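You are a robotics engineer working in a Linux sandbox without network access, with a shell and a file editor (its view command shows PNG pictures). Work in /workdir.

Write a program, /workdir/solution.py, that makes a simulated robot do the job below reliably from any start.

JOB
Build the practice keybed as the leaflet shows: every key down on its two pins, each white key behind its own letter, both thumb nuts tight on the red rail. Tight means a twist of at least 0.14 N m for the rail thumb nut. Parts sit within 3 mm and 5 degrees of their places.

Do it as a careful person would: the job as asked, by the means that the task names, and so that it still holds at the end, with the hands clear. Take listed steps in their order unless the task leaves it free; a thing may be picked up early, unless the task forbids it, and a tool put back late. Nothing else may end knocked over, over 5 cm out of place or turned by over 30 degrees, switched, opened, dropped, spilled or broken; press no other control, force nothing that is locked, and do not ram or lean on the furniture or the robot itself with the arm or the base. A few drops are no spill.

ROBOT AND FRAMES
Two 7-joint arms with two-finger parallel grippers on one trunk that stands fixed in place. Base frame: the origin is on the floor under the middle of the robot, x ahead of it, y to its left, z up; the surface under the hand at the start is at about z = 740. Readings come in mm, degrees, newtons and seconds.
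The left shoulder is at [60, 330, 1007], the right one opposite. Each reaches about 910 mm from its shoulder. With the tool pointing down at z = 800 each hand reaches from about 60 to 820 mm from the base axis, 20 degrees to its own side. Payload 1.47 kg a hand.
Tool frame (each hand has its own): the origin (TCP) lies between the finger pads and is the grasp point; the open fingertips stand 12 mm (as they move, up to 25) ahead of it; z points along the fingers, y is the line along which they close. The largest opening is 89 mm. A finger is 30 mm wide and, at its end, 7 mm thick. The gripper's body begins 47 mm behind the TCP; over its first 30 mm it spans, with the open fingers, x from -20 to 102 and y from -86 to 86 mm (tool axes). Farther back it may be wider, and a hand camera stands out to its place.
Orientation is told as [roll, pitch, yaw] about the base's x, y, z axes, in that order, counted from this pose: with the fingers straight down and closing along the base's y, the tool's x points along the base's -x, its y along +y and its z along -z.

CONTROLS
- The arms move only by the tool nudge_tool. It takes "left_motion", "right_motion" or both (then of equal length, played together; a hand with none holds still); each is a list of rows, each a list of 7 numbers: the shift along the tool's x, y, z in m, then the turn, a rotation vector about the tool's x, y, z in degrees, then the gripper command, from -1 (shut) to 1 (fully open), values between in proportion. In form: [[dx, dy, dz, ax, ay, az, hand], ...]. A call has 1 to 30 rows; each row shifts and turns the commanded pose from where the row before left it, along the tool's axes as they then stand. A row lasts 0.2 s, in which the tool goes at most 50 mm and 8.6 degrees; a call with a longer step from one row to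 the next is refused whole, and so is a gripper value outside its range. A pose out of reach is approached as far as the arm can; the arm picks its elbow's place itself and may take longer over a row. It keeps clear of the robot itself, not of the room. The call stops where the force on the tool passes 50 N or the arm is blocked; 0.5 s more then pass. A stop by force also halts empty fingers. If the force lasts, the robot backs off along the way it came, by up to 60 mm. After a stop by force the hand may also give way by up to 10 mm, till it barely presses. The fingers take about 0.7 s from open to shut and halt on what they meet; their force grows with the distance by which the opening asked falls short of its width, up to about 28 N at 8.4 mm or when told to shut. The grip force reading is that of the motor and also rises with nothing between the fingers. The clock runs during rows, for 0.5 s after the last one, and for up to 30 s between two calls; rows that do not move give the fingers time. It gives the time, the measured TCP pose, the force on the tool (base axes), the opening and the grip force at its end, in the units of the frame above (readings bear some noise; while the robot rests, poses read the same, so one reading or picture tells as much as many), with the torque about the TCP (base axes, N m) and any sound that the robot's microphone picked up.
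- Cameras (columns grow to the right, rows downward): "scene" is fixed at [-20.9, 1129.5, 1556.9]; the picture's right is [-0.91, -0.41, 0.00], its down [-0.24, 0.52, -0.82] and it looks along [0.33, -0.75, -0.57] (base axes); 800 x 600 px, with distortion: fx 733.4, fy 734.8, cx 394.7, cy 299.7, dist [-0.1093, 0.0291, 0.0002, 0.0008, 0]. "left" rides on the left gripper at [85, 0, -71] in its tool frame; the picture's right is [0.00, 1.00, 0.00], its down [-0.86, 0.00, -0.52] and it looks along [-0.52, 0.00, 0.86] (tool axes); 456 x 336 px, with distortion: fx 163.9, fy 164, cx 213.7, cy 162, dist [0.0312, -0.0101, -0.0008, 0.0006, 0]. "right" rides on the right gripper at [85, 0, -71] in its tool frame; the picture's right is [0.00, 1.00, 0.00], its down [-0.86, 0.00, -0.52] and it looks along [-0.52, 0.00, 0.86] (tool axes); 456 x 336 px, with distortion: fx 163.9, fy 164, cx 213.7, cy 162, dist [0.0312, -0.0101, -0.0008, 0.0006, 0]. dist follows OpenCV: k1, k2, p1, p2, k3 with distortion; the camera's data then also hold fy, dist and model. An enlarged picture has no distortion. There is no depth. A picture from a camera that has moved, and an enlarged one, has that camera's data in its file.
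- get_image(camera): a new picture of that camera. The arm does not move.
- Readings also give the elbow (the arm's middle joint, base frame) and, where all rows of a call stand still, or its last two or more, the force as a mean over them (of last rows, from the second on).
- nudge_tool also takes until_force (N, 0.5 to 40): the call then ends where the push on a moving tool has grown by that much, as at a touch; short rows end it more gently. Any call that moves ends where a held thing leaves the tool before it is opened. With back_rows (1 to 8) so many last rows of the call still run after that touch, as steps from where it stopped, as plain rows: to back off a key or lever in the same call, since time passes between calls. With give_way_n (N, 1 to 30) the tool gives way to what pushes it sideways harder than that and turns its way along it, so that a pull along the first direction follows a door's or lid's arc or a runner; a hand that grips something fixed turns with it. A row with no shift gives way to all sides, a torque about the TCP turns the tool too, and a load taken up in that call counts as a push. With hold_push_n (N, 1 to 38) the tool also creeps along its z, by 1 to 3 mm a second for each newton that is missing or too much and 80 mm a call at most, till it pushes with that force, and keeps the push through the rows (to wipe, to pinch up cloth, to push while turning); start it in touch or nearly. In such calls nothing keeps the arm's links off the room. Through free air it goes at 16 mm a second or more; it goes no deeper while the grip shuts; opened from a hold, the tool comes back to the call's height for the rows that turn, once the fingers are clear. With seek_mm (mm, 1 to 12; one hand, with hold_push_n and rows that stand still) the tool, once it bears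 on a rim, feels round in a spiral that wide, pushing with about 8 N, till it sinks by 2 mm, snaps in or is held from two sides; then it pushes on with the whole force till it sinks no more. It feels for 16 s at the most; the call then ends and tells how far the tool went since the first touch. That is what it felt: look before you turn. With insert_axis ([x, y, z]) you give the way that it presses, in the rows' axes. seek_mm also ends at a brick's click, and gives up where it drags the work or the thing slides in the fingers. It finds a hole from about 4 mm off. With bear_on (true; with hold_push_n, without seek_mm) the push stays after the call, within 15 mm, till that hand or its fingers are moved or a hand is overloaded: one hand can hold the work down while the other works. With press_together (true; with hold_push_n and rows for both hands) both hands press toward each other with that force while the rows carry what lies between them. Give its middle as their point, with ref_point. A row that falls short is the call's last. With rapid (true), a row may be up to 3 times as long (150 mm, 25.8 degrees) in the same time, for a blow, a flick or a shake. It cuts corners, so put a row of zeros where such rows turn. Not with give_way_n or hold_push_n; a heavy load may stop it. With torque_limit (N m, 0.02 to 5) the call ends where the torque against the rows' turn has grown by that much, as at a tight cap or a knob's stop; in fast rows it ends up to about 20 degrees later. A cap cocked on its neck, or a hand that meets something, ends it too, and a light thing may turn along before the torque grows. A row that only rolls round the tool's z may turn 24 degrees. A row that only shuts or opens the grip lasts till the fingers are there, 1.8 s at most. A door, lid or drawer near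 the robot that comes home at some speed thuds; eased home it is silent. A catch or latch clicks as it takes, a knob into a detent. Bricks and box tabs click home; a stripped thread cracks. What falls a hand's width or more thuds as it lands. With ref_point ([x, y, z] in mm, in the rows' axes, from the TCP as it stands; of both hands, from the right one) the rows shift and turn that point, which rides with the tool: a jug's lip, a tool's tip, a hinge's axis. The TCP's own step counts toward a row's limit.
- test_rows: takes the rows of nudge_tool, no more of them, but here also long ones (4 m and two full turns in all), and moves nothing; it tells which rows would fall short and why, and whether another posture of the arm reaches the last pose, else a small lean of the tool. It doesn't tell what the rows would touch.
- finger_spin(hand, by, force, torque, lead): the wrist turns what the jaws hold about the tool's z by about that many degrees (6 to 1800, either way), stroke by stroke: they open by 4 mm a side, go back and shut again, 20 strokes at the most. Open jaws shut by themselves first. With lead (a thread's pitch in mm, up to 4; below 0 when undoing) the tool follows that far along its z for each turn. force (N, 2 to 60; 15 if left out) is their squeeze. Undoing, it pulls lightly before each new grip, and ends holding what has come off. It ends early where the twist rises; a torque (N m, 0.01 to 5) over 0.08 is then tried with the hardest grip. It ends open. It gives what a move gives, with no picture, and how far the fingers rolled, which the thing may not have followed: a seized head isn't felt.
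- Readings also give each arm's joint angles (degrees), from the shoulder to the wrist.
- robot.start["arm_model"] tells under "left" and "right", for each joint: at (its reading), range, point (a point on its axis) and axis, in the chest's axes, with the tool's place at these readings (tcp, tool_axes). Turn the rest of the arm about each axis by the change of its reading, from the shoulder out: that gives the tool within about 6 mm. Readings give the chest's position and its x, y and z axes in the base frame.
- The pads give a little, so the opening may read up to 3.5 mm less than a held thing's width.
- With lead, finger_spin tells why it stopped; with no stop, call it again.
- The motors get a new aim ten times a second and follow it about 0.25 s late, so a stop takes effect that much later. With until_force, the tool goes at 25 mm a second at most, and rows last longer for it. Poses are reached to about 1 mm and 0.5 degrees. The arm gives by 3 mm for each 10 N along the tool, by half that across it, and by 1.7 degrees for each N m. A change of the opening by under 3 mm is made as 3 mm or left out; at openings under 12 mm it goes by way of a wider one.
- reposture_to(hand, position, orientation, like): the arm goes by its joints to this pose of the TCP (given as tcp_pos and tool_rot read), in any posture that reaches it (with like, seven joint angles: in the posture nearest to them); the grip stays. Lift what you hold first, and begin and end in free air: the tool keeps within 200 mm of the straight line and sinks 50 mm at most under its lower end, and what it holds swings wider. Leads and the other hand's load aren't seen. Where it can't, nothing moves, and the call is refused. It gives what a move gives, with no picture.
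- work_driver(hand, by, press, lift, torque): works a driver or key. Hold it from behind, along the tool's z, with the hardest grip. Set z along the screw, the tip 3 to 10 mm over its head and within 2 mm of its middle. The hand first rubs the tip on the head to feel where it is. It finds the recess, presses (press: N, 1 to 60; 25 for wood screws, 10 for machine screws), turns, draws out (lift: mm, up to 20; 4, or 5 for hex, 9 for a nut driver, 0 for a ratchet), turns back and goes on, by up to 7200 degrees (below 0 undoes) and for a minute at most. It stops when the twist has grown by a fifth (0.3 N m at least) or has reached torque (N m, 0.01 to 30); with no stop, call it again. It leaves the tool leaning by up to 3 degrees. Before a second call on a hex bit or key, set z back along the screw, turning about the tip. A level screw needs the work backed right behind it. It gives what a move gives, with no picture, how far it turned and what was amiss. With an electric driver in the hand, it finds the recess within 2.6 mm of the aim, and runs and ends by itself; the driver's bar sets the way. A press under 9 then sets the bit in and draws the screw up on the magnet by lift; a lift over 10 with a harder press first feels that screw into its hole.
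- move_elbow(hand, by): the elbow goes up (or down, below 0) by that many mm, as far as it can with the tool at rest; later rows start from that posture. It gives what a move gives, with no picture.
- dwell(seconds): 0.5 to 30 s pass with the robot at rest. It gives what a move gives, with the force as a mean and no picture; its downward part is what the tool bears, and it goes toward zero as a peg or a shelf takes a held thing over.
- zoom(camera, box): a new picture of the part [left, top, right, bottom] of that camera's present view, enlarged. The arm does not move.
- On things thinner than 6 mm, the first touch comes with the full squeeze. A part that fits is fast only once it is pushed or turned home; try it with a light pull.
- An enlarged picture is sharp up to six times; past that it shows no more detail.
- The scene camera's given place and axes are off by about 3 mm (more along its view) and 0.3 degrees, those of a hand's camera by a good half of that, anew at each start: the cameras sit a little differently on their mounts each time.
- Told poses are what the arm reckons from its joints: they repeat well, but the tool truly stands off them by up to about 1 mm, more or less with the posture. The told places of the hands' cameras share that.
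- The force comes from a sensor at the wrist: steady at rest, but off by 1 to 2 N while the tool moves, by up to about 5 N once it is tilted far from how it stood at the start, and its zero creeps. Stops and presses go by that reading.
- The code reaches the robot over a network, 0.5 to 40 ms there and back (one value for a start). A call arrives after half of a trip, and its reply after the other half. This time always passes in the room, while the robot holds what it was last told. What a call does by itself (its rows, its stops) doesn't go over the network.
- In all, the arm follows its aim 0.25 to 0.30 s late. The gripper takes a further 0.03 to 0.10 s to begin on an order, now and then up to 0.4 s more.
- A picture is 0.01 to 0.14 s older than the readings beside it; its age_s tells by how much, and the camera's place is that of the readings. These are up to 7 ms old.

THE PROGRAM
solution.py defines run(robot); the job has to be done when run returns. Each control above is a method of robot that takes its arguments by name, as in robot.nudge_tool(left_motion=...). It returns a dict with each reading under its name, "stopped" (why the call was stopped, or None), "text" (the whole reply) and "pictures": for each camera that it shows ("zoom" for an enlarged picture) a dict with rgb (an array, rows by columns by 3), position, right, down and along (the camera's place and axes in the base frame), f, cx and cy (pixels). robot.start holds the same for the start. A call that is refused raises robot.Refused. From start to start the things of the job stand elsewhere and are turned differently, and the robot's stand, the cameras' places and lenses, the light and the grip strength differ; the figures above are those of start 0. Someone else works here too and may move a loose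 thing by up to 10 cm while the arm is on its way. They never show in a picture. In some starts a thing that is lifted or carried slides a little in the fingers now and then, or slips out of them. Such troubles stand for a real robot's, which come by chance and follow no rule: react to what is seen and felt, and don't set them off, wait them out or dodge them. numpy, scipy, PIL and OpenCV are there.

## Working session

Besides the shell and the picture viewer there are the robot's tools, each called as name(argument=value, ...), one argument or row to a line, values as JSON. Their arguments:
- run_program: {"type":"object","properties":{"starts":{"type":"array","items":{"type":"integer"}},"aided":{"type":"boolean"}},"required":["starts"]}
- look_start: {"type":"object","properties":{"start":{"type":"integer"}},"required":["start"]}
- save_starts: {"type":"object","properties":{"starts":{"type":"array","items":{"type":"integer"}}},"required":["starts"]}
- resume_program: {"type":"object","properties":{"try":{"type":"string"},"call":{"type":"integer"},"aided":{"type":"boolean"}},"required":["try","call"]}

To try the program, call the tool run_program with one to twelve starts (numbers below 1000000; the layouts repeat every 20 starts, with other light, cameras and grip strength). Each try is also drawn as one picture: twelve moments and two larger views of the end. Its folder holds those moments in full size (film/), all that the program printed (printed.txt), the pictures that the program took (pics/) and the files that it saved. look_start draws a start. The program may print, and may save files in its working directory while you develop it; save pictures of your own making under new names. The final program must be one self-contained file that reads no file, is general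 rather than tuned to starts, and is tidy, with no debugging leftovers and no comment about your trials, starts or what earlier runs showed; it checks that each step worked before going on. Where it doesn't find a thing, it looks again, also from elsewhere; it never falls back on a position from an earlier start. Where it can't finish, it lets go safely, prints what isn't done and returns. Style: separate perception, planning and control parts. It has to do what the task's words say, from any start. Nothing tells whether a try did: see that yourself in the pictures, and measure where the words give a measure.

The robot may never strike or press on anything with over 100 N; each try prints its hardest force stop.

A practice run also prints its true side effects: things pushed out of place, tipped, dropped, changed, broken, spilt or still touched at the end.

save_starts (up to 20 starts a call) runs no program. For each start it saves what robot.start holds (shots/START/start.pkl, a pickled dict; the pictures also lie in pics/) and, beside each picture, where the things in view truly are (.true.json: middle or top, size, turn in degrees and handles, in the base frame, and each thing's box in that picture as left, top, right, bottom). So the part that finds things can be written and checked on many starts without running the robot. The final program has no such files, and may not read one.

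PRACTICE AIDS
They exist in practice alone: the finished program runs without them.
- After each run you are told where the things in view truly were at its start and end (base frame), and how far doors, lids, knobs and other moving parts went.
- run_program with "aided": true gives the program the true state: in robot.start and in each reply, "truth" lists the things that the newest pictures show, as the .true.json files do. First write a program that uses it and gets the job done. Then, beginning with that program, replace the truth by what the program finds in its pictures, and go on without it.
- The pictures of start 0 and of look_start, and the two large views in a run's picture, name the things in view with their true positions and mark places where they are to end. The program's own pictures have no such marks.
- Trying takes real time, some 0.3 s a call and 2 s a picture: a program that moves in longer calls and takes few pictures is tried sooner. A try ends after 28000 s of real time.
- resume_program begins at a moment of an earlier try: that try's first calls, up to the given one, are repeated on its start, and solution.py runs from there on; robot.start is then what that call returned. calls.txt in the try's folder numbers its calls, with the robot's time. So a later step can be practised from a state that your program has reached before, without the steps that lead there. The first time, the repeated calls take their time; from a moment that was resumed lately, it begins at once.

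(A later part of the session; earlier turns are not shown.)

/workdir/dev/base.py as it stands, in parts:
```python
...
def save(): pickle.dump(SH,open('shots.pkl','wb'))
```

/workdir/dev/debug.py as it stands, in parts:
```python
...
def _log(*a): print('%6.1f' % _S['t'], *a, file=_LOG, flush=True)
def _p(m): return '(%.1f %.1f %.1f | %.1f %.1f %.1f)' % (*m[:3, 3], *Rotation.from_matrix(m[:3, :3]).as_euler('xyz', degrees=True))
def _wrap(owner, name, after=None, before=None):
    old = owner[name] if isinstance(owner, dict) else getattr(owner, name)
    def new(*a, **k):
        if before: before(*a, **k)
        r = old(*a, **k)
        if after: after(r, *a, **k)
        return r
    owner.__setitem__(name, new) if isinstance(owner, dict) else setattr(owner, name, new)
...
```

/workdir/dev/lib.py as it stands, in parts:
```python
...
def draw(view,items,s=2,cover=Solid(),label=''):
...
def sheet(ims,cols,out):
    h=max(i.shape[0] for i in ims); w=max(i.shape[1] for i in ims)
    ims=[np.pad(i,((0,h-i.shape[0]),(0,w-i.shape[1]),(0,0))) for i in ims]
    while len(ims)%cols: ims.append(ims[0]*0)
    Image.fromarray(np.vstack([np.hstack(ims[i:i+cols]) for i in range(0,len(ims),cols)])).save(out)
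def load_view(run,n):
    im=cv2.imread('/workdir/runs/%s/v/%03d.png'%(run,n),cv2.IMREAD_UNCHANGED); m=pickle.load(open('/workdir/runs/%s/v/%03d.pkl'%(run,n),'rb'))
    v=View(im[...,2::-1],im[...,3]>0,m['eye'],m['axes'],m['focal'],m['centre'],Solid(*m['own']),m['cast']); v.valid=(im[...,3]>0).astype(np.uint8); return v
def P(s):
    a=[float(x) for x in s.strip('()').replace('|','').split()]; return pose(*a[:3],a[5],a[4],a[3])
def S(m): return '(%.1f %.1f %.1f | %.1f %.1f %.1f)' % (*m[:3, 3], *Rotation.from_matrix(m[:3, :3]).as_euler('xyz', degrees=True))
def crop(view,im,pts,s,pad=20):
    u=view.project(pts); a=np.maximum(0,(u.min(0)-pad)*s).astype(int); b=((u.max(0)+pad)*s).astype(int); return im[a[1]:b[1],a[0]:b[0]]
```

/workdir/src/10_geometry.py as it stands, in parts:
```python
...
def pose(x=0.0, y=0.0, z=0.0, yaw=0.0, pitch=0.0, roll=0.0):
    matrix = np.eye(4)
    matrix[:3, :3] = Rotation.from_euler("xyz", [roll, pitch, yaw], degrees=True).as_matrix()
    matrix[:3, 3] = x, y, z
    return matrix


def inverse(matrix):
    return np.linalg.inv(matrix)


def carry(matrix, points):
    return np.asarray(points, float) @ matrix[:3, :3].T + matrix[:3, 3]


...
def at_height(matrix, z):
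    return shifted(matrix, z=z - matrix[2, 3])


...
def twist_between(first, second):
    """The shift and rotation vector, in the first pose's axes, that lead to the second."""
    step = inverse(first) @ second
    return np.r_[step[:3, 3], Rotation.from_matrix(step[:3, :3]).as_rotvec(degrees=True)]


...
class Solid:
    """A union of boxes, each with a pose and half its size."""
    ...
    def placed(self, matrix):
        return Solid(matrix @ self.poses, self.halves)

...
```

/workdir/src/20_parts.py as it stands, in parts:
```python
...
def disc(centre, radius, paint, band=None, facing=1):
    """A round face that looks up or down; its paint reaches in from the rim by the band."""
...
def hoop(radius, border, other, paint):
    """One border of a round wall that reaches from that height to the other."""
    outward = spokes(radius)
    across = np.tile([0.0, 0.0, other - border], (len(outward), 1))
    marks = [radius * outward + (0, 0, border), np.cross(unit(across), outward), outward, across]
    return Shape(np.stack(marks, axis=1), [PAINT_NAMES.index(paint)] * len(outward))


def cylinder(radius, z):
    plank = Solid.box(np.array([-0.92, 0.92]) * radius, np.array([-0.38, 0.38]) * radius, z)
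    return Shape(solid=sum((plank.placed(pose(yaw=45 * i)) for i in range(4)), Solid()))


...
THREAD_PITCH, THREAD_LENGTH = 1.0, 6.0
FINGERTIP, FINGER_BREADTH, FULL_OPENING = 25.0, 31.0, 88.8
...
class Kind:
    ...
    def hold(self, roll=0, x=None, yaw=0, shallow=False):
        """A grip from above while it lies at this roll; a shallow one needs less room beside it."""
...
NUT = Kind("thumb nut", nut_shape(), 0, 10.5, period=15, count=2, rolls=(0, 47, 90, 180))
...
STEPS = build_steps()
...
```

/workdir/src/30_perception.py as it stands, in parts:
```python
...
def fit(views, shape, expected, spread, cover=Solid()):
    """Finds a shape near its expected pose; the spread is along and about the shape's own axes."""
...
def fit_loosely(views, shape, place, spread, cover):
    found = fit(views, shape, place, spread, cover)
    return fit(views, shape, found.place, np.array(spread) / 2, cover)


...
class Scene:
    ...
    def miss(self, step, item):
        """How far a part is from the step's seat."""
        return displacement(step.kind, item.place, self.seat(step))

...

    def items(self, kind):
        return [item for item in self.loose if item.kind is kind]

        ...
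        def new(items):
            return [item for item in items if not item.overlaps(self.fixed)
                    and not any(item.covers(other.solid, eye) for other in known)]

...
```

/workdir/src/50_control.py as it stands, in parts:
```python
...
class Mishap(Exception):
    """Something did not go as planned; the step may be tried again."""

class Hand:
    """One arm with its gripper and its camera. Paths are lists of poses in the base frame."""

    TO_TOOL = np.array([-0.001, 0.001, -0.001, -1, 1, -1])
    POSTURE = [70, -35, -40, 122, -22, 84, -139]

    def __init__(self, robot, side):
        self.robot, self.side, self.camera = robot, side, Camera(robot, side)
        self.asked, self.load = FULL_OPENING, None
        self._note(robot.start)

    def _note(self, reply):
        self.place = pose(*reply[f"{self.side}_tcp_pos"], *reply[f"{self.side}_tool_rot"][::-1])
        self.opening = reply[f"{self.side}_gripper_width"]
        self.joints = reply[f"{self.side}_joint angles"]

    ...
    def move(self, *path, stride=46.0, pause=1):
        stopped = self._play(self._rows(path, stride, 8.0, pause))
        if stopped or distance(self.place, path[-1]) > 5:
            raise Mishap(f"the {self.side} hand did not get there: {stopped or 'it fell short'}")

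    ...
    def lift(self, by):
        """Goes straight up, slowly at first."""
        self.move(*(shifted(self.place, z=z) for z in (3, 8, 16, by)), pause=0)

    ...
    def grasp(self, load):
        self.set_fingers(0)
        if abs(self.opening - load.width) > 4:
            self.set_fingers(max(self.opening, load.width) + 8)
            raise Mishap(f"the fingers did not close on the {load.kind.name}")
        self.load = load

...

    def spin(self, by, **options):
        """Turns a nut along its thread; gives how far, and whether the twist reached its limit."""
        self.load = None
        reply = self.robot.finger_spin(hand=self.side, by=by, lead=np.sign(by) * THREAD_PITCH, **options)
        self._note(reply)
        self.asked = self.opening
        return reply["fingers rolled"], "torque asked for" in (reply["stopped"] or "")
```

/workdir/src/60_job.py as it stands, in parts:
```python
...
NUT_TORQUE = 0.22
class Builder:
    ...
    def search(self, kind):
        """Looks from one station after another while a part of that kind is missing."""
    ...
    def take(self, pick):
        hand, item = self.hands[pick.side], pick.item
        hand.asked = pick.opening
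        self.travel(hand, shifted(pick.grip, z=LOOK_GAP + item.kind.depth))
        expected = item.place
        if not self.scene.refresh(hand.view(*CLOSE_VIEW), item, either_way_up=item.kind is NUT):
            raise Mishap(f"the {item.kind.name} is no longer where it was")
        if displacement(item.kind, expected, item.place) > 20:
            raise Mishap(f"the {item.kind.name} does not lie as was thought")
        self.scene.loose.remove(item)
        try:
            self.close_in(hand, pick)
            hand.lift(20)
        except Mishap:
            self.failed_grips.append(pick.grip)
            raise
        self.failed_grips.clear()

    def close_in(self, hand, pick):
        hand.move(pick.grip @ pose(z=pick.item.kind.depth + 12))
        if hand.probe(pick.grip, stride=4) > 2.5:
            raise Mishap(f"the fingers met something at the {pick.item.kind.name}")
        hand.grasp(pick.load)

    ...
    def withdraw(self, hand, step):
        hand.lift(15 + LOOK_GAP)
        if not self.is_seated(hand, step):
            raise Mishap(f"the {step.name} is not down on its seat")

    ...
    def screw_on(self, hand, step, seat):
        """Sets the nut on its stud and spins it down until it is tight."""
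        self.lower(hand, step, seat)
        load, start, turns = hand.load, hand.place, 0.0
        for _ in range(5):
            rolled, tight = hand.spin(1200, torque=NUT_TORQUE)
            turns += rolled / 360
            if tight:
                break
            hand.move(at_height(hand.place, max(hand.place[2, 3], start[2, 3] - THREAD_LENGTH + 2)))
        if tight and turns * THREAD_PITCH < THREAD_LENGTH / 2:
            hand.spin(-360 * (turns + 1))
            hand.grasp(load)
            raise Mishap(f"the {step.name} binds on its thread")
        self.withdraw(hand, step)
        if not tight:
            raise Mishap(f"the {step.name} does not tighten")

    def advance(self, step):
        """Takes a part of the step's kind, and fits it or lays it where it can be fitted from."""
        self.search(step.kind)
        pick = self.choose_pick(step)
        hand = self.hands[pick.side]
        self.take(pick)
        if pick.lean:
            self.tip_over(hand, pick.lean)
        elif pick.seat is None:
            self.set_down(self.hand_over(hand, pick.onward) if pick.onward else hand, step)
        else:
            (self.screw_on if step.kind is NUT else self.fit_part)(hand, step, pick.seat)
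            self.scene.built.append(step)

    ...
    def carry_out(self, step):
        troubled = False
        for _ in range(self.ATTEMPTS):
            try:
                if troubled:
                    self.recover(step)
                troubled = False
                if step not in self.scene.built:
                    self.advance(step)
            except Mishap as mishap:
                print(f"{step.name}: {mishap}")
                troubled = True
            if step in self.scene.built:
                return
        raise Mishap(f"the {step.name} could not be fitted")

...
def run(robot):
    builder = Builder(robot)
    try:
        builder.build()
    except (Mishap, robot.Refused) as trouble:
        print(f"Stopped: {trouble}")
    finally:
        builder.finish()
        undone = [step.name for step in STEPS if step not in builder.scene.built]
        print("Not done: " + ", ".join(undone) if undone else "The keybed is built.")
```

View /workdir/runs/027_start10/film.png

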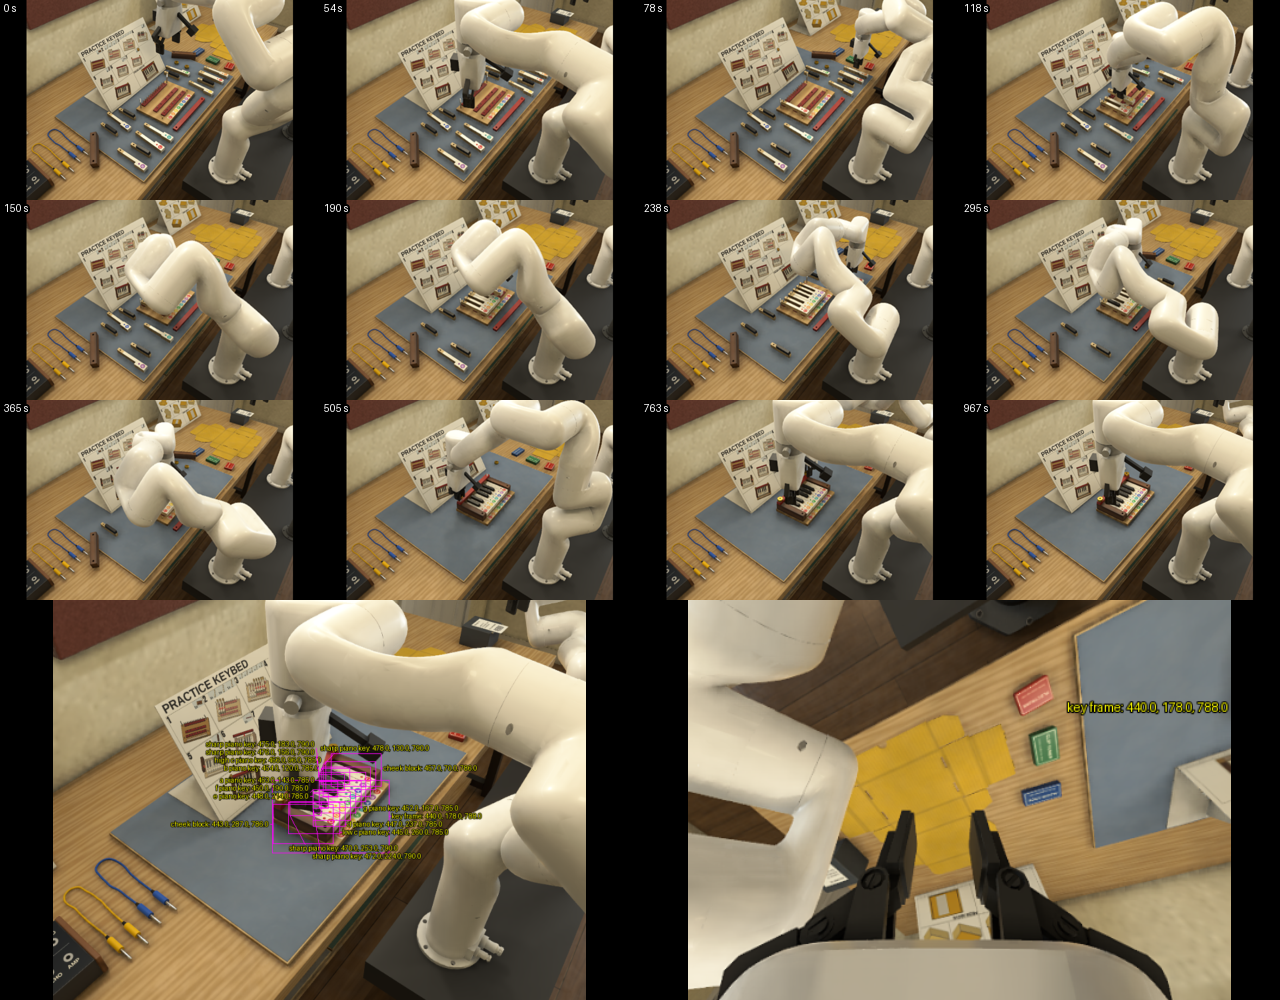

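```bash
cd /workdir && tail -22 runs/027_start10/log.txt | cut -c1-220; tail -8 runs/027_start10/calls.txt | cut -c1-260; ls runs/027_start10/film; for s in 3 8 9; do tail -3 runs/027_start$s/calls.txt | cut -c1-200; done; grep -A1 "== .* nut" runs/027_start*/log.txt | grep pick | cut -c1-140
```

```text
 648.9   #467 finger_spin ['fingers rolled: 1080.0', 'strokes: 7']
 672.0   #469 finger_spin ['fingers rolled: 43.0', 'strokes: 2', 'stopped: the twist at the wrist rose to the torque asked for']
 673.5  v74 frame True (439.1 178.8 752.1 | 0.0 0.1 3.4) q0.73 s0.92
 673.5  v74 seated 0.97 (0.4 -0.2 -0.1 | 0.0 0.0 0.0) d0.5
 673.5 == right thumb nut  (call 472, real 1758)
 680.5  pick right direct (578.6 -115.7 780.2 | 0.0 0.0 12.0) open 40
 684.2  v75 item True 0.97 (580.1 -115.1 752.2 | -0.0 -0.0 12.0) from (578.6 -115.7 751.7 | 0.0 0.0 12.0)
 688.0  probe left 0.0 (580.7 -115.0 780.5 | -0.0 0.1 12.3) [0.1, 0.3, 0.9] #480
 689.0  grasp 23.5 of 21.5 [0.2, 0.2, 0.8] #481
 693.2  v76 held 0.89 (513.8 74.3 838.8 | 0.0 0.1 3.5) diff (0.1 -0.5 0.0 | 0.0 0.0 0.0)
 693.2  v76 frame True (440.2 177.6 751.4 | -0.2 0.1 3.6) q0.89 s0.36
 695.1  v77 held 0.89 (516.7 74.5 829.7 | 0.0 0.1 3.5) diff (0.4 0.0 0.1 | 0.0 0.0 0.0)
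 695.1  v77 frame True (440.5 177.5 751.5 | -0.2 0.1 3.6) q0.89 s0.32
 699.8  settled in 4 [-0.01 -0.37  0.65  0.25  0.   -0.13]
 701.6  probe left 1.1 (515.0 73.9 848.9 | 0.0 0.1 3.5) [0.1, 1.0, 1.3] #494
 762.9   #495 finger_spin ['fingers rolled: 582.0', 'strokes: 9']
 825.1   #497 finger_spin ['fingers rolled: 514.0', 'strokes: 8']
 886.8   #499 finger_spin ['fingers rolled: 539.0', 'strokes: 8']
 956.3   #501 finger_spin ['fingers rolled: 499.0', 'strokes: 9', 'stopped: the twist at the wrist rose to the torque asked for']
 957.9  v78 frame True (440.2 177.9 751.2 | -0.0 0.1 3.7) q0.76 s0.94
 957.9  v78 seated 0.89 (-0.3 -0.0 -0.0 | -0.0 -0.0 0.0) d0.3
 967.4 end, real 2452 {'nudge_tool': (279, 1012), 'zoom': (162, 181), 'test_rows': (58, 56), 'finger_spin': (7, 1089)}
499 886.8 s finger_spin
500 887.9 s nudge_tool
501 956.3 s finger_spin
502 957.9 s nudge_tool
503 957.9 s zoom
504 958.0 s zoom
505 965.4 s nudge_tool
506 967.4 s nudge_tool
00_0s.png
01_54s.png
02_78s.png
03_118s.png
04_150s.png
05_190s.png
06_238s.png
07_295s.png
08_365s.png
09_505s.png
10_763s.png
11_967s.png
476 807.6 s zoom
477 807.6 s zoom
478 813.2 s nudge_tool
479 798.5 s zoom
480 805.7 s nudge_tool
481 806.4 s nudge_tool
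472 805.7 s zoom
473 805.8 s zoom
474 811.2 s nudge_tool
runs/027_start10/log.txt- 487.9  pick left direct (511.3 -116.8 780.1 | -0.0 -0.0 9.0) open 40
runs/027_start10/log.txt- 680.5  pick right direct (578.6 -115.7 780.2 | 0.0 0.0 12.0) open 40
runs/027_start3/log.txt- 450.3  pick left direct (587.5 -113.3 780.1 | 0.0 0.0 6.0) open 40
runs/027_start3/log.txt- 640.3  pick right direct (642.4 -119.9 780.1 | -0.0 0.0 6.0) open 40
runs/027_start8/log.txt- 475.5  pick right direct (515.2 -211.1 780.1 | -0.0 0.0 6.0) open 40
runs/027_start8/log.txt- 637.4  pick right direct (451.4 -211.1 780.2 | 0.0 0.0 -33.0) open 40
runs/027_start9/log.txt- 450.5  pick left direct (501.9 -161.4 780.4 | 0.0 -0.0 3.0) open 40
runs/027_start9/log.txt- 636.4  pick right direct (565.8 -161.3 780.3 | 0.0 -0.0 6.0) open 40
```

```bash
cd /workdir && python3 - <<'EOF'
from PIL import Image
import glob
fs=['runs/027_start10/film/10_763s.png','runs/027_start10/film/11_967s.png']+[sorted(glob.glob(f'runs/027_start{s}/film/11_*'))[0] for s in (3,9)]
ims=[Image.open(f).convert('RGB').resize((640,480)) for f in fs]
W=Image.new('RGB',(1280,960))
for i,im in enumerate(ims): W.paste(im,((i%2)*640,(i//2)*480))
W.save('/tmp/x.png'); print(fs)
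EOF
ls runs/027_start10 runs/027_start10/pics | tail -12
```

```text
['runs/027_start10/film/10_763s.png', 'runs/027_start10/film/11_967s.png', 'runs/027_start3/film/11_813s.png', 'runs/027_start9/film/11_811s.png']
528_zoom.json
528_zoom.png
529_zoom.json
529_zoom.png
531_zoom.json
531_zoom.png
532_zoom.json
532_zoom.png
550_zoom.json
550_zoom.png
551_zoom.json
551_zoom.png
```

View /tmp/x.png

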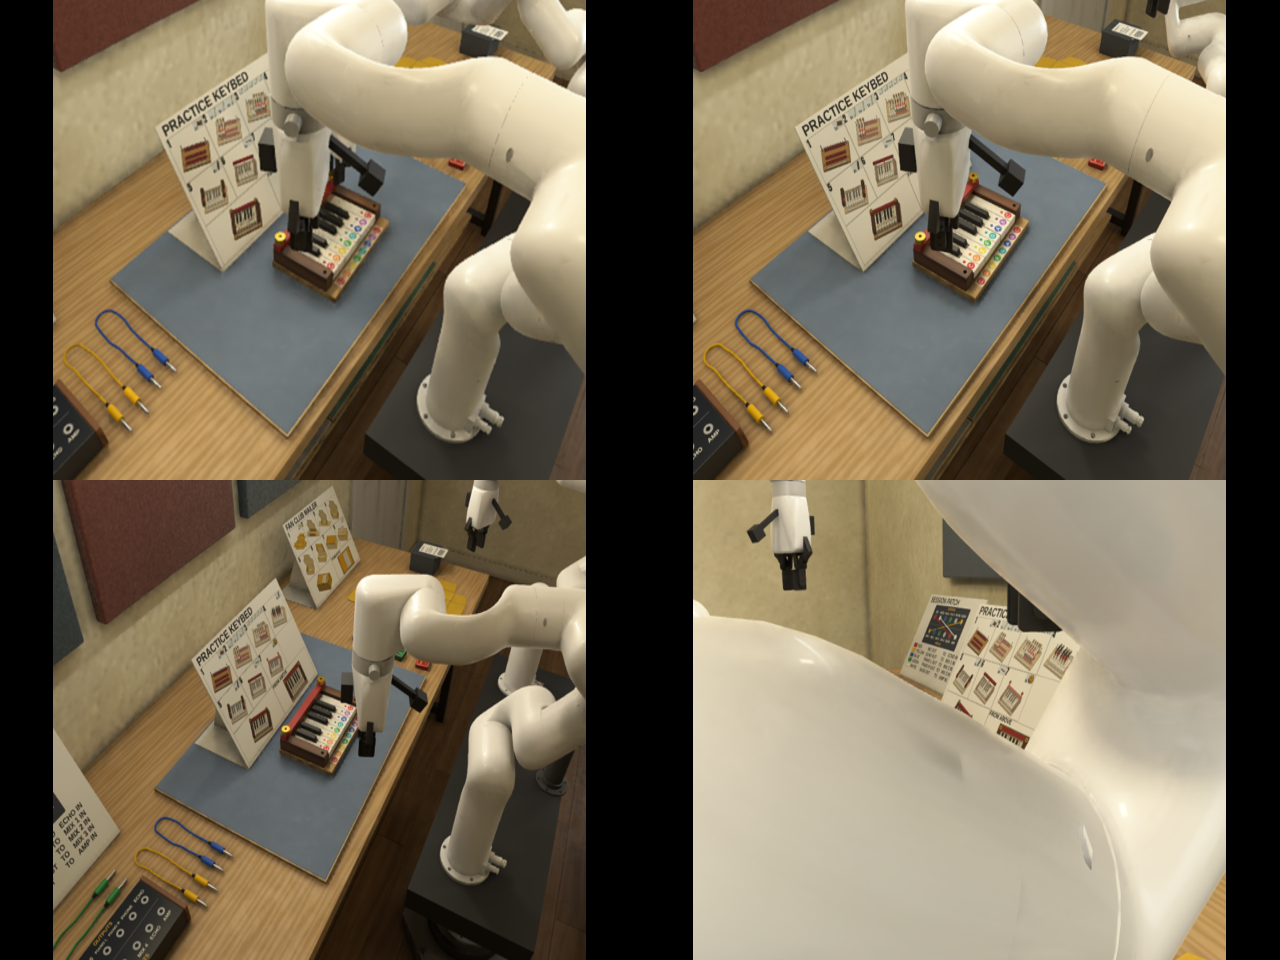

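```bash
cd /workdir && cp -r src /tmp/src_027 && python3 - <<'EOF'
def edit(p,*pairs):
    s=open(p).read()
    for a,b in pairs:
        assert s.count(a)==1,(p,a,s.count(a))
        s=s.replace(a,b)
    open(p,'w').write(s)
s=open('src/50_control.py').read()
a=s.index('    def spin(self')
s=s[:a]+'''    def _spin(self, direction, torque):
        """Turns a nut along its thread for a while; gives the turns, and whether the torque was reached."""
        self.load = None
        reply = self.robot.finger_spin(hand=self.side, by=1200 * direction, lead=THREAD_PITCH * direction,
                                       torque=torque)
        self._note(reply)
        self.asked = self.opening
        return abs(reply["fingers rolled"]) / 360, "torque asked for" in (reply["stopped"] or "")

    def tighten(self, torque):
        """Spins the held nut down its stud and lets go; False if it never takes that torque."""
        lowest, run = self.place[2, 3] - THREAD_LENGTH + 2, 0.0
        for _ in range(self.SPINS):
            turns, tight = self._spin(1, torque)
            run += turns * THREAD_PITCH
            if tight or run > 2.5 * THREAD_LENGTH:
                break
            self.move(at_height(self.place, max(self.place[2, 3], lowest)))
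        return tight

    def unscrew(self, torque):
        """Spins the held nut up its stud until it comes off in the fingers."""
        load, run = self.load, 0.0
        for _ in range(self.SPINS):
            run += self._spin(-1, torque)[0] * THREAD_PITCH
            if self.opening < load.width + 4 or run > THREAD_LENGTH + 1:
                return self.grasp(load)
        raise Impasse(f"the {load.kind.name} does not come off its stud")
'''
open('src/50_control.py','w').write(s)
edit('src/50_control.py',
 ('''class Hand:
''','''class Impasse(Exception):
    """The job cannot go on."""


class Hand:
'''),
 ("    POSTURE = [70, -35, -40, 122, -22, 84, -139]\n","    POSTURE = [70, -35, -40, 122, -22, 84, -139]\n    SPINS = 16\n"))
s=open('src/60_job.py').read()
a=s.index('        load, start, turns = hand.load'); b=s.index('    def advance(')
s=s[:a]+'''        tight = hand.tighten(NUT_TORQUE)
        self.withdraw(hand, step)
        if not tight:
            raise Impasse(f"the {step.name} is down on the rail but does not tighten")

'''+s[b:]
open('src/60_job.py','w').write(s)
edit('src/60_job.py',
 ('''            self.close_in(hand, pick)
            hand.lift(20)
''','''            self.close_in(hand, pick)
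            if self.scene.is_on_stud(item):
                hand.unscrew(2 * NUT_TORQUE)
            hand.lift(20)
'''),
 ('raise Mishap(f"the {step.name} could not be fitted")','raise Impasse(f"the {step.name} could not be fitted")'),
 ("    except (Mishap, robot.Refused) as trouble:\n        print(f\"Stopped","    except (Impasse, Mishap, robot.Refused) as trouble:\n        print(f\"Stopped"))
edit('src/30_perception.py',
 ('''    def items(self, kind):
''','''    def is_on_stud(self, item):
        """Whether it is a nut that may have caught a stud's thread."""
        return item.kind is NUT and any(self.miss(step, item) < step.lead for step in STEPS if step.kind is NUT)

    def items(self, kind):
'''))
EOF
cat > dev/x_undo.py <<'EOF'

_R = {'n': 0}
def _mat(r, s): s.mat = Delaunay(np.array([[295,-200],[295,467],[595,411],[560,502],[595,-105],[560,-273]], float))
_wrap(Scene, 'note_mat', _mat)
_wrap(Hand, '_spin', lambda r, h, *a: _log(' spin', r, 'opening %.1f' % h.opening, _p(h.place), h.joints))
_tighten = Hand.tighten
def _t(h, torque):
    _R['n'] += 1
    if _R['n'] == 1:
        h.load = None; h._note(h.robot.finger_spin(hand=h.side, by=700, lead=1.0, torque=torque)); h.asked = h.opening
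        return True
    if _R['n'] == 2:
        _tighten(h, torque); h.lift(50)
        raise Mishap('injected doubt')
    raise Impasse('test over')
Hand.tighten = _t
EOF
dev/mk.sh 16 99 dev/x_undo.py
```

```text
(no output)
```

resume_program(
  try="017_start12",
  call=418,
  aided=true,
)

```text
start 12: the program ran to its end; ended at 1356 s after 260 calls; force stops 0; side effects: none; picture: runs/028_start12/film.png
truly, at the start (base frame, mm): key frame middle [463.0, 125.0, 788.0], turned -90.0 degrees; low c piano key middle [360.0, 355.0, 761.0], turned -94.0 degrees; d piano key middle [332.0, -202.0, 761.0], turned 93.0 degrees; e piano key middle [360.0, -49.0, 761.0], turned -93.0 degrees; f piano key middle [533.0, -105.0, 761.0], turned -86.0 degrees; g piano key middle [360.0, 299.0, 761.0], turned -90.0 degrees; a piano key middle [533.0, 355.0, 761.0], turned -94.0 degrees; b piano key middle [360.0, 467.0, 761.0], turned -89.0 degrees; high c piano key middle [360.0, -161.0, 761.0], turned -91.0 degrees; sharp piano key middle [533.0, 299.0, 766.0], turned -89.0 degrees; sharp piano key middle [360.0, 411.0, 766.0], turned -88.0 degrees; sharp piano key middle [533.0, 411.0, 766.0], turned -91.0 degrees; sharp piano key middle [360.0, -105.0, 766.0], turned -90.0 degrees; sharp piano key middle [533.0, -49.0, 766.0], turned -89.0 degrees; cheek block middle [528.0, 502.0, 769.0], turned 10.0 degrees; cheek block middle [568.0, -273.0, 766.0], turned 52.0 degrees
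truly, at the end (base frame, mm): key frame middle [462.0, 124.0, 788.0], turned -90.0 degrees; low c piano key middle [473.0, 206.0, 785.0], turned -90.0 degrees; d piano key middle [473.0, 183.0, 785.0], turned -90.0 degrees; e piano key middle [473.0, 159.0, 785.0], turned -90.0 degrees; f piano key middle [473.0, 136.0, 785.0], turned -90.0 degrees; g piano key middle [473.0, 112.0, 785.0], turned -90.0 degrees; a piano key middle [472.0, 89.0, 785.0], turned -90.0 degrees; b piano key middle [472.0, 65.0, 785.0], turned -90.0 degrees; high c piano key middle [472.0, 42.0, 785.0], turned -90.0 degrees; sharp piano key middle [497.0, 196.0, 790.0], turned -90.0 degrees; sharp piano key middle [496.0, 100.0, 790.0], turned -90.0 degrees; sharp piano key middle [496.0, 73.0, 790.0], turned -90.0 degrees; sharp piano key middle [497.0, 127.0, 790.0], turned -90.0 degrees; sharp piano key middle [497.0, 168.0, 790.0], turned -90.0 degrees; cheek block middle [473.0, 232.0, 786.0], turned -90.0 degrees; cheek block middle [471.0, 16.0, 786.0], turned 90.0 degrees
right thumb nut: injected doubt
right thumb nut: no hand gets at the thumb nut
right thumb nut: no hand gets at the thumb nut
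right thumb nut: no hand gets at the thumb nut
right thumb nut: no hand gets at the thumb nut
right thumb nut: no hand gets at the thumb nut
right thumb nut: the thumb nut is no longer where it was
right thumb nut: no hand gets at the thumb nut
Stopped: test over
Not done: right thumb nut
```

```bash
cd /workdir; R=$(ls -d runs/*/ | tail -1); cut -c1-240 $R/log.txt | grep -v "frame True" | sed -n 8,100p
```

```text
 513.0 leaflet (214.0 -0.7 127.8 | 0.0 27.1 -0.3) q0.93 s0.33
 513.0 == left thumb nut  (call 31, real 60)
 524.3  pick left direct (499.8 -161.0 781.0 | -0.0 -0.0 9.0) open 40
 528.7  v7 item True 0.96 (500.7 -161.6 752.3 | 0.0 0.0 9.0) from (499.8 -161.0 752.5 | -0.0 -0.0 9.0)
 532.4  probe left 0.0 (500.9 -161.7 781.2 | 0.0 0.1 9.3) [0.0, -0.1, 0.1] #39
 533.6  grasp 23.2 of 21.5 [0.1, 0.1, 0.1] #40
 538.5  v8 held 0.85 (531.0 233.7 834.2 | 0.1 2.1 0.0) diff (-0.0 -0.0 -0.7 | -0.0 2.4 -0.0)
 540.4  v9 held 0.83 (532.6 232.4 830.7 | 0.2 0.2 0.0) diff (0.2 -0.1 0.1 | -0.0 -0.0 -0.0)
 544.2  settled in 3 [ 0.03 -0.18 -0.02 -0.05  0.21 -0.28]
 545.7  probe left 4.2 (530.6 233.0 852.9 | 0.2 -2.1 -0.5) [-0.4, -0.2, 0.3] #52
 546.9  v10 held 0.80 (532.1 232.2 830.1 | 0.2 0.2 -0.5) diff (-0.1 -0.3 -0.0 | -0.0 -0.0 -0.0)
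 551.5  settled in 4 [ 0.44  0.02 -0.33 -0.01  0.23  0.21]
 553.0  probe left 4.3 (531.3 233.4 853.1 | 0.2 -2.1 0.0) [-0.3, 0.2, 0.0] #60
 554.1  v11 held 0.72 (532.4 232.6 829.8 | 0.2 0.3 0.0) diff (-0.3 0.2 -0.2 | -0.0 -0.0 0.0)
 555.9  settled in 1 [ 0.02  0.08  0.85 -0.22 -0.2  -0.09]
 557.5  probe left 3.7 (530.2 232.8 852.4 | 0.1 -2.5 -0.3) [-0.3, 0.0, -0.3] #65
 604.0   #66 finger_spin ['fingers rolled: 700.0', 'strokes: 5']
 605.6  v12 seated 0.92 (1.8 0.9 0.4 | -0.0 0.0 -0.0) d2.0
 605.6 == right thumb nut  (call 69, real 232)
 609.3  pick right direct (563.1 -161.2 781.0 | 0.0 -0.0 6.0) open 40
 612.8  v13 item True 0.95 (565.1 -161.1 751.5 | 0.0 0.0 6.0) from (563.2 -161.2 752.5 | 0.0 -0.0 6.0)
 616.4  probe left 0.0 (565.3 -161.3 780.6 | -0.3 -0.1 6.4) [-0.2, -0.9, 0.3] #77
 617.3  grasp 22.0 of 21.5 [-0.1, -0.7, 0.5] #78
 621.3  v14 held 0.83 (533.2 17.3 836.2 | -0.1 2.8 -0.0) diff (0.5 0.0 -1.1 | -0.0 2.5 -0.0)
 623.4  v15 held 0.83 (532.8 16.8 830.0 | -0.0 0.3 -0.0) diff (0.1 -0.0 -0.0 | -0.0 0.0 -0.0)
 623.4  settled in 0 [ 0.37 -0.19  1.13 -0.09  0.12 -0.04]
 626.1  probe left 1.8 (530.3 16.8 849.1 | 0.1 -2.2 -0.0) [-0.4, -1.1, 0.6] #87
 688.3   #88 finger_spin ['fingers rolled: 1200.0', 'strokes: 7']
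 688.3  spin (3.3333333333333335, False) opening 34.5 (530.9 16.9 847.8 | -1.6 -1.1 59.5) [55.5, 29.8, -21.9, 99.7, 12.4, 51.4, 149.2]
 763.4   #90 finger_spin ['fingers rolled: 996.0', 'strokes: 8', 'stopped: the twist at the wrist rose to the torque asked for']
 763.4  spin (2.7666666666666666, True) opening 34.5 (531.5 16.5 845.2 | 0.1 2.1 -160.4) [34.1, 28.0, 2.8, 100.3, -2.7, 49.8, 18.6]
 764.9 MISHAP injected doubt #91
 773.1  v16 parts False thumb nut 0.64 (570.4 15.6 751.2 | 0.0 0.0 12.0) missing ['thumb nut']
 773.1  v[16] strays 0.88 (563.2 16.5 762.0 | 90.0 0.0 12.3); 0.77 (562.8 15.3 780.3 | 42.9 3.4 -101.2)
 786.5  v[17, 16] strays 
 811.6  v[18, 16] strays 0.74 (557.9 43.3 778.9 | 81.5 -1.2 -53.7)
 811.6 == right thumb nut  (call 111, real 644)
 811.6 MISHAP no hand gets at the thumb nut #111
 827.3  v19 parts False thumb nut 0.72 (557.2 32.3 751.2 | 0.0 -0.0 9.0) missing []
 827.3 == right thumb nut  (call 117, real 663)
 827.3 MISHAP no hand gets at the thumb nut #117
 854.9  v20 parts False thumb nut 0.62 (566.4 35.6 751.3 | -0.0 0.0 6.0) missing ['thumb nut']
 854.9  v[20] strays 0.87 (561.8 33.4 776.0 | 47.0 0.0 -48.0); 0.81 (561.5 32.4 762.0 | 90.0 0.0 18.2)
 871.3  v[21, 20] strays 
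 883.4  v[22, 20] strays 
 883.4 == right thumb nut  (call 136, real 765)
 895.9  v23 parts False thumb nut 0.75 (590.9 -15.5 753.6 | -6.2 -4.0 6.3) missing []
 895.9 MISHAP no hand gets at the thumb nut #142
 919.5  v24 parts False  missing ['thumb nut']
 919.5  v[24] strays 
 919.5 == right thumb nut  (call 148, real 825)
 931.0  v25 parts False thumb nut 0.73 (590.9 -14.3 753.5 | -4.7 -3.8 6.2) missing []
 931.0 MISHAP no hand gets at the thumb nut #154
 954.9  v26 parts False  missing ['thumb nut']
 954.9  v[26] strays 
 954.9 == right thumb nut  (call 160, real 885)
 965.5  v27 parts False thumb nut 0.58 (590.7 -14.9 751.2 | -0.0 0.0 6.0) missing ['thumb nut']
 965.5  v[27] strays 0.96 (552.8 5.0 793.1 | -3.1 -4.3 0.1)
 975.9  v[28, 27] strays 0.79 (557.0 20.8 762.0 | 90.0 0.0 55.3); 0.79 (547.1 19.2 781.6 | 90.0 -0.0 105.0)
 975.9 MISHAP no hand gets at the thumb nut #172
1000.6  v29 parts False thumb nut 0.69 (561.0 21.5 751.2 | 0.0 0.0 6.0) missing []
1000.6 == right thumb nut  (call 178, real 958)
1000.6  pick left RELAY (569.0 22.3 779.7 | 0.0 0.0 6.0) open 40
1007.4  v30 item False 0.00 (561.0 21.5 751.2 | 0.0 0.0 6.0) from (561.0 21.5 751.2 | 0.0 0.0 6.0)
1007.4 MISHAP the thumb nut is no longer where it was #183
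1009.6  v31 parts False thumb nut 0.63 (559.9 14.2 751.2 | 0.0 0.0 9.0) missing ['thumb nut']
1009.6  v[31] strays 1.01 (552.9 14.7 762.0 | 90.0 -0.0 87.3); 0.89 (551.5 14.5 771.1 | -0.0 -0.0 -0.0)
1025.9  v[32, 31] strays 
1041.5  v[33, 31] strays 
1041.5 == right thumb nut  (call 202, real 1038)
1062.5  v34 parts False thumb nut 0.84 (590.0 -14.7 754.2 | -5.4 -3.5 6.2) missing []
1062.5 MISHAP no hand gets at the thumb nut #209
1091.1  v35 parts False  missing ['thumb nut']
1091.1  v[35] strays 0.78 (590.0 -7.6 762.0 | 90.0 -0.0 -51.9)
1106.7  v[36, 35] strays 0.78 (532.5 16.5 813.3 | -0.2 -0.0 0.0)
1106.7 == right thumb nut  (call 222, real 1127)
1106.7  pick right direct (532.5 16.6 841.8 | -0.2 -0.0 0.0) open 40
1113.7  v37 item True 0.86 (531.4 16.6 814.9 | 1.5 -1.0 0.0) from (532.5 16.5 813.3 | -0.2 -0.0 0.0)
1117.5  probe left 0.0 (530.7 15.6 843.4 | 1.7 -0.9 0.1) [-0.5, -0.2, -0.1] #229
1118.4  grasp 24.1 of 21.5 [-0.8, 0.5, 0.6] #230
1192.8   #231 finger_spin ['fingers rolled: -910.0', 'strokes: 6']
1192.8  spin (2.5277777777777777, False) opening 36.5 (531.8 16.2 845.9 | 0.9 -0.9 10.0) [14.8, 30.9, 25.1, 98.9, -15.4, 52.4, -144.0]
1263.2   #232 finger_spin ['fingers rolled: -930.0', 'strokes: 6']
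1263.2  spin (2.5833333333333335, False) opening 34.5 (531.5 15.5 849.4 | 0.9 -1.1 40.4) [0.9, 35.9, 42.5, 98.0, -27.3, 56.1, -167.3]
1305.9   #233 finger_spin ['fingers rolled: -540.0', 'strokes: 4', 'stopped: it has come off its thread and is still held']
1305.9  spin (1.5, False) opening 22.0 (530.4 15.4 858.1 | 1.2 -1.4 40.4) [-1.1, 35.6, 45.0, 98.1, -28.0, 56.9, -166.9]
1306.6  grasp 22.0 of 21.5 [-0.1, -0.1, -0.2] #234
1310.4  v38 held 0.75 (534.2 16.8 833.8 | 0.3 1.4 0.4) diff (0.7 -0.2 -3.3 | 0.0 1.4 0.0)
1312.4  v39 held 0.79 (532.0 16.1 829.2 | -0.3 0.2 -0.1) diff (-0.1 0.2 0.0 | 0.0 -0.0 0.0)
1315.2  settled in 2 [-0.33  0.21  0.37  0.34 -0.14 -0.06]
1316.7  probe left 7.2 (530.9 16.3 855.0 | 0.4 -1.3 -0.1) [-0.3, 0.0, 0.1] #245
1317.9  v40 held 0.82 (533.6 16.1 829.0 | 0.4 0.0 -0.1) diff (0.0 -0.2 0.0 | 0.0 0.0 -0.0)
1323.4  settled in 5 [ 0.54  0.16  0.65  0.03 -0.03 -0.02]
```

```bash
cd /workdir; cat > /tmp/n6.py <<'EOF'
exec(open('/workdir/dev/lib.py').read())
import re
ims=[]
CAM=np.array([-85,0,71.])
for R,ns in (('028_start12',(8,14)),('023_start12',(8,12)),('027_start10',(76,)),('027_start9',(74,))):
    L=open('/workdir/runs/%s/log.txt'%R).read()
    for n in ns:
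        m=re.search(r'v%d held (\S+) (\(.*?\)) diff (\(.*?\))'%n,L)
        if not m: print('none',R,n); continue
        v=load_view(R,n); exp=P(m[2])@inverse(P(m[3])); hand=exp@NUT.hold().place
        pads=hand@pose(z=NUT.depth/2-FINGERTIP); inside=inverse(pads)@exp; sh=NUT.shape.placed(inside)
        out=[]
        for sp,f in (((0.8,0.7,0.5,0.3,0.15,0.3),fit),((5,0.7,4,0.3,0.15,0.3),fit_loosely),((5,0.7,4,0.3,6,0.3),fit_loosely)):
            r=f([v],sh,pads,sp,Solid()); out.append('%.2f %s'%(r.quality,S(inverse(exp)@r.place@inside)))
            if f is fit or sp[4]>1:
                pts=carry(exp,NUT.points); ims.append(cv2.resize(crop(v,draw(v,[(NUT.shape,r.place@inside,'')],s=5),pts,5,6),(340,340)))
        print(R,n,*out,sep='  ')
sheet(ims[:8],4,'/tmp/x.png')
EOF
python3 /tmp/n6.py
```

```text
028_start12  8  0.75 (-0.1 -0.1 -0.2 | 0.0 0.0 0.0)  0.85 (2.6 0.0 -2.8 | -0.0 0.0 0.0)  0.85 (-0.0 0.0 -0.7 | -0.0 2.4 -0.0)
028_start12  14  0.72 (0.1 -0.2 -0.1 | 0.0 0.0 0.0)  0.86 (2.7 -0.0 -2.8 | -0.0 0.0 0.0)  0.83 (0.5 -0.0 -1.1 | -0.0 2.5 -0.0)
023_start12  8  0.76 (0.5 -0.4 0.1 | 0.0 0.0 0.0)  0.77 (3.5 -0.4 -2.7 | 0.0 0.0 0.0)  0.79 (1.0 -0.4 -0.7 | 0.0 2.0 0.0)
023_start12  12  0.78 (0.1 0.0 -0.2 | 0.0 0.0 0.0)  0.80 (2.6 0.2 -2.5 | 0.0 0.0 0.0)  0.82 (-0.1 0.1 -0.3 | -0.0 2.7 0.0)
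027_start10  76  0.89 (0.1 -0.5 0.0 | 0.0 0.0 0.0)  0.89 (1.3 -0.5 -1.0 | 0.0 0.0 0.0)  0.90 (-1.0 -0.5 0.8 | -0.0 2.2 -0.0)
none 027_start9 74
```

View /tmp/x.png

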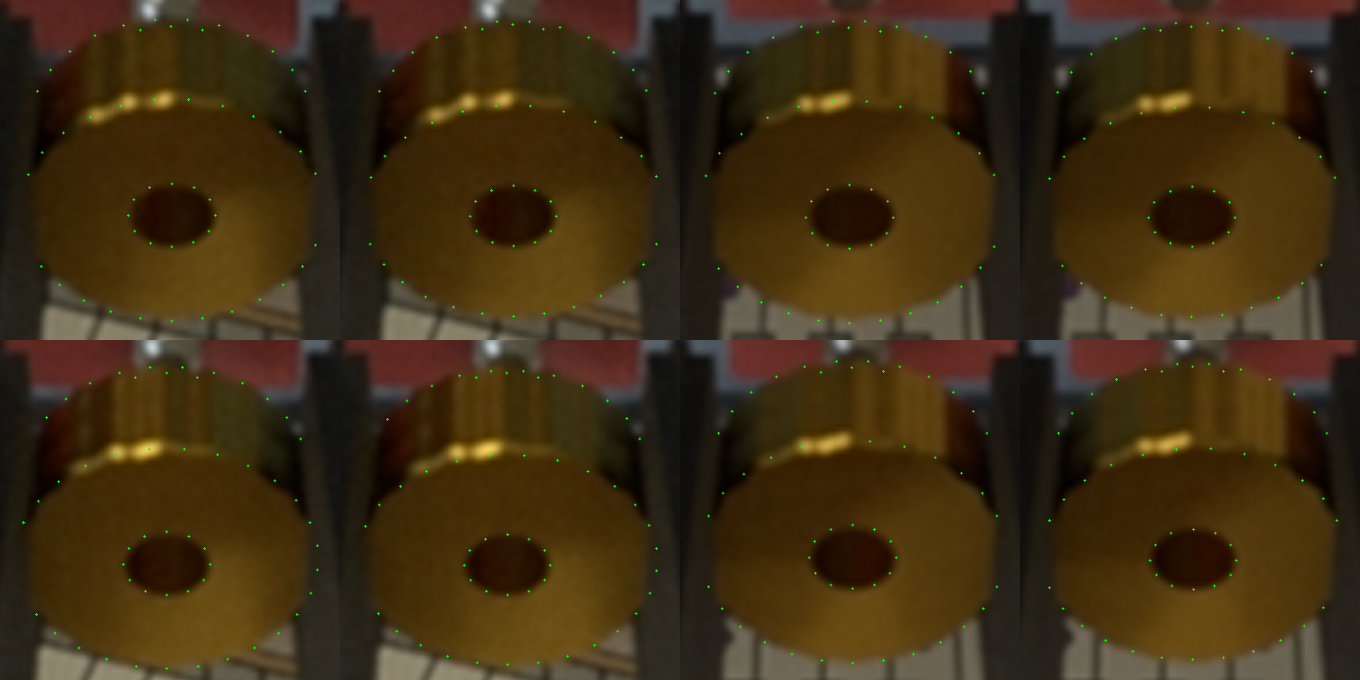

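```bash
cd /workdir && cat > /tmp/n7.py <<'EOF'
exec(open('/workdir/dev/lib.py').read())
import re
cases=[]
for R in ('014_start5','023_start12','027_start3','027_start8','027_start9','027_start10','028_start12'):
    L=open('/workdir/runs/%s/log.txt'%R).read()
    for part in re.split(r'== ',L)[1:]:
        if 'nut' not in part.split('\n')[0] or 'finger_spin' not in part: continue
        m=re.search(r'v(\d+) held (\S+) (\(.*?\)) diff (\(.*?\))',part)
        if not m or (R,m[1])==('028_start12','38'): continue
        try: cases.append((R,int(m[1]),load_view(R,int(m[1])),P(m[3])@inverse(P(m[4]))))
        except Exception as e: print(R,e)
def model(rt=11.7,rw=11.7,ch=0.,under=4.5,hole=3.35,top=14.):
    boss=7.5
    return (disc((0,0,top),rt,'brass',band=8)+disc((0,0,top),hole,'hole')+hoop(rw,top-ch,under,'brass')+hoop(rw,under,top-ch,'brass')+cylinder(rw,(under,top-ch))+cylinder(boss,(0,under)))
def ev(shape,free=False):
    q=[];u=[];d=[];d0=[]
    for R,n,v,exp in cases:
        pads=exp@NUT.hold().place@pose(z=NUT.depth/2-FINGERTIP); inside=inverse(pads)@exp; sh=shape.placed(inside)
        r=fit([v],sh,pads,(0.8,0.7,0.5,0.3,0.15,0.3)); q.append(r.quality); d0.append(twist_between(exp,r.place@inside))
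        if free:
            r=fit_loosely([v],sh,pads,(5,0.7,4,0.3,6,0.3),Solid()); u.append(r.quality); d.append(twist_between(exp,r.place@inside))
    return np.array(q),np.array(u),np.array(d),np.array(d0)
if __name__=='__main__':
    print(len(cases))
    p=dict(rt=11.7,rw=11.7,ch=0.,under=4.5,hole=3.35); best=ev(model(**p))[0].mean(); print(best)
    for step in (0.4,0.2,0.1):
        for _ in range(2):
            for k in p:
                for s in (1,-1):
                    while True:
                        t=dict(p); t[k]=round(t[k]+s*step,2)
                        if t['ch']<0: break
                        e=ev(model(**t))[0].mean()
                        if e>best+0.001: best,p=e,t
                        else: break
        print(step,round(best,3),p,flush=True)
    for pp in ({},p):
        q,u,d,d0=ev(model(**pp),True); print(q,u-q,d.mean(0),d.std(0),d0.mean(0),sep='\n')
EOF
time python3 /tmp/n7.py
```

```text
14
0.833724007423959
0.4 0.866 {'rt': 11.3, 'rw': 12.1, 'ch': 0.0, 'under': 4.5, 'hole': 3.35}
0.2 0.866 {'rt': 11.3, 'rw': 12.1, 'ch': 0.0, 'under': 4.5, 'hole': 3.35}
0.1 0.867 {'rt': 11.3, 'rw': 12.0, 'ch': 0.0, 'under': 4.5, 'hole': 3.35}
[0.9  0.93 0.76 0.78 0.82 0.84 0.84 0.9  0.89 0.84 0.82 0.89 0.75 0.72]
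[-0.05 -0.03  0.03  0.04  0.    0.02  0.03  0.   -0.02  0.    0.01  0.01  0.1   0.11]
[-0.54 -0.04 -0.04 -0.    2.14  0.  ]
[0.76 0.28 0.71 0.01 0.32 0.  ]
[-0.06 -0.07 -0.11  0.01  0.01  0.  ]
[0.92 0.89 0.82 0.78 0.84 0.84 0.88 0.92 0.88 0.87 0.91 0.91 0.82 0.85]
[-0.01  0.02  0.04  0.02 -0.01  0.01 -0.01  0.01  0.03  0.01  0.01  0.01  0.03  0.02]
[ 0.76 -0.05 -0.61 -0.01 -1.13 -0.  ]
[0.72 0.3  0.67 0.01 0.48 0.  ]
[-0.02 -0.04 -0.04 -0.01 -0.    0.  ]
real	0m39.082s
user	0m38.762s
sys	0m0.209s
```

```bash
cd /workdir && cat > /tmp/n8.py <<'EOF'
__name__='x'
exec(open('/tmp/n7.py').read())
for pp in (dict(rt=11.4,rw=11.9),dict(rt=11.4,rw=11.8),dict(rt=11.3,rw=11.8,ch=.4),dict(rt=11.4,rw=12,ch=.5),dict(rt=11.4,rw=11.4),dict(rt=11.5,rw=11.5,under=4),dict(rt=11.4,rw=11.4,under=4)):
    q,u,d,d0=ev(model(**pp),True); print(pp,'%.3f min %.2f gap %.2f'%(q.mean(),q.min(),(u-q).max()),d.mean(0),d0.mean(0))
EOF
python3 /tmp/n8.py
```

```text
{'rt': 11.4, 'rw': 11.9} 0.855 min 0.78 gap 0.05 [ 0.28 -0.04 -0.39 -0.01  0.08 -0.  ] [-0.04 -0.05 -0.06 -0.    0.    0.  ]
{'rt': 11.4, 'rw': 11.8} 0.856 min 0.79 gap 0.06 [-0.17 -0.04 -0.02 -0.01  0.52 -0.  ] [-0.07 -0.05 -0.04 -0.    0.    0.  ]
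{'rt': 11.3, 'rw': 11.8, 'ch': 0.4} 0.862 min 0.78 gap 0.04 [ 0.04 -0.03 -0.02 -0.01 -0.63 -0.  ] [-0.12 -0.04  0.   -0.   -0.   -0.  ]
{'rt': 11.4, 'rw': 12, 'ch': 0.5} 0.864 min 0.79 gap 0.04 [ 0.67 -0.06 -0.7  -0.01 -0.27 -0.  ] [ 0.02 -0.05 -0.08 -0.    0.    0.  ]
{'rt': 11.4, 'rw': 11.4} 0.848 min 0.79 gap 0.03 [-1.64 -0.05  1.21 -0.    1.36  0.  ] [-0.1  -0.05 -0.04 -0.    0.    0.  ]
{'rt': 11.5, 'rw': 11.5, 'under': 4} 0.861 min 0.80 gap 0.05 [-0.03 -0.05 -0.25 -0.01  0.82  0.  ] [-0.01 -0.06 -0.09 -0.    0.01  0.  ]
{'rt': 11.4, 'rw': 11.4, 'under': 4} 0.870 min 0.79 gap 0.02 [-0.44 -0.04  0.21 -0.01  0.62  0.  ] [-0.08 -0.05 -0.04 -0.    0.    0.  ]
```

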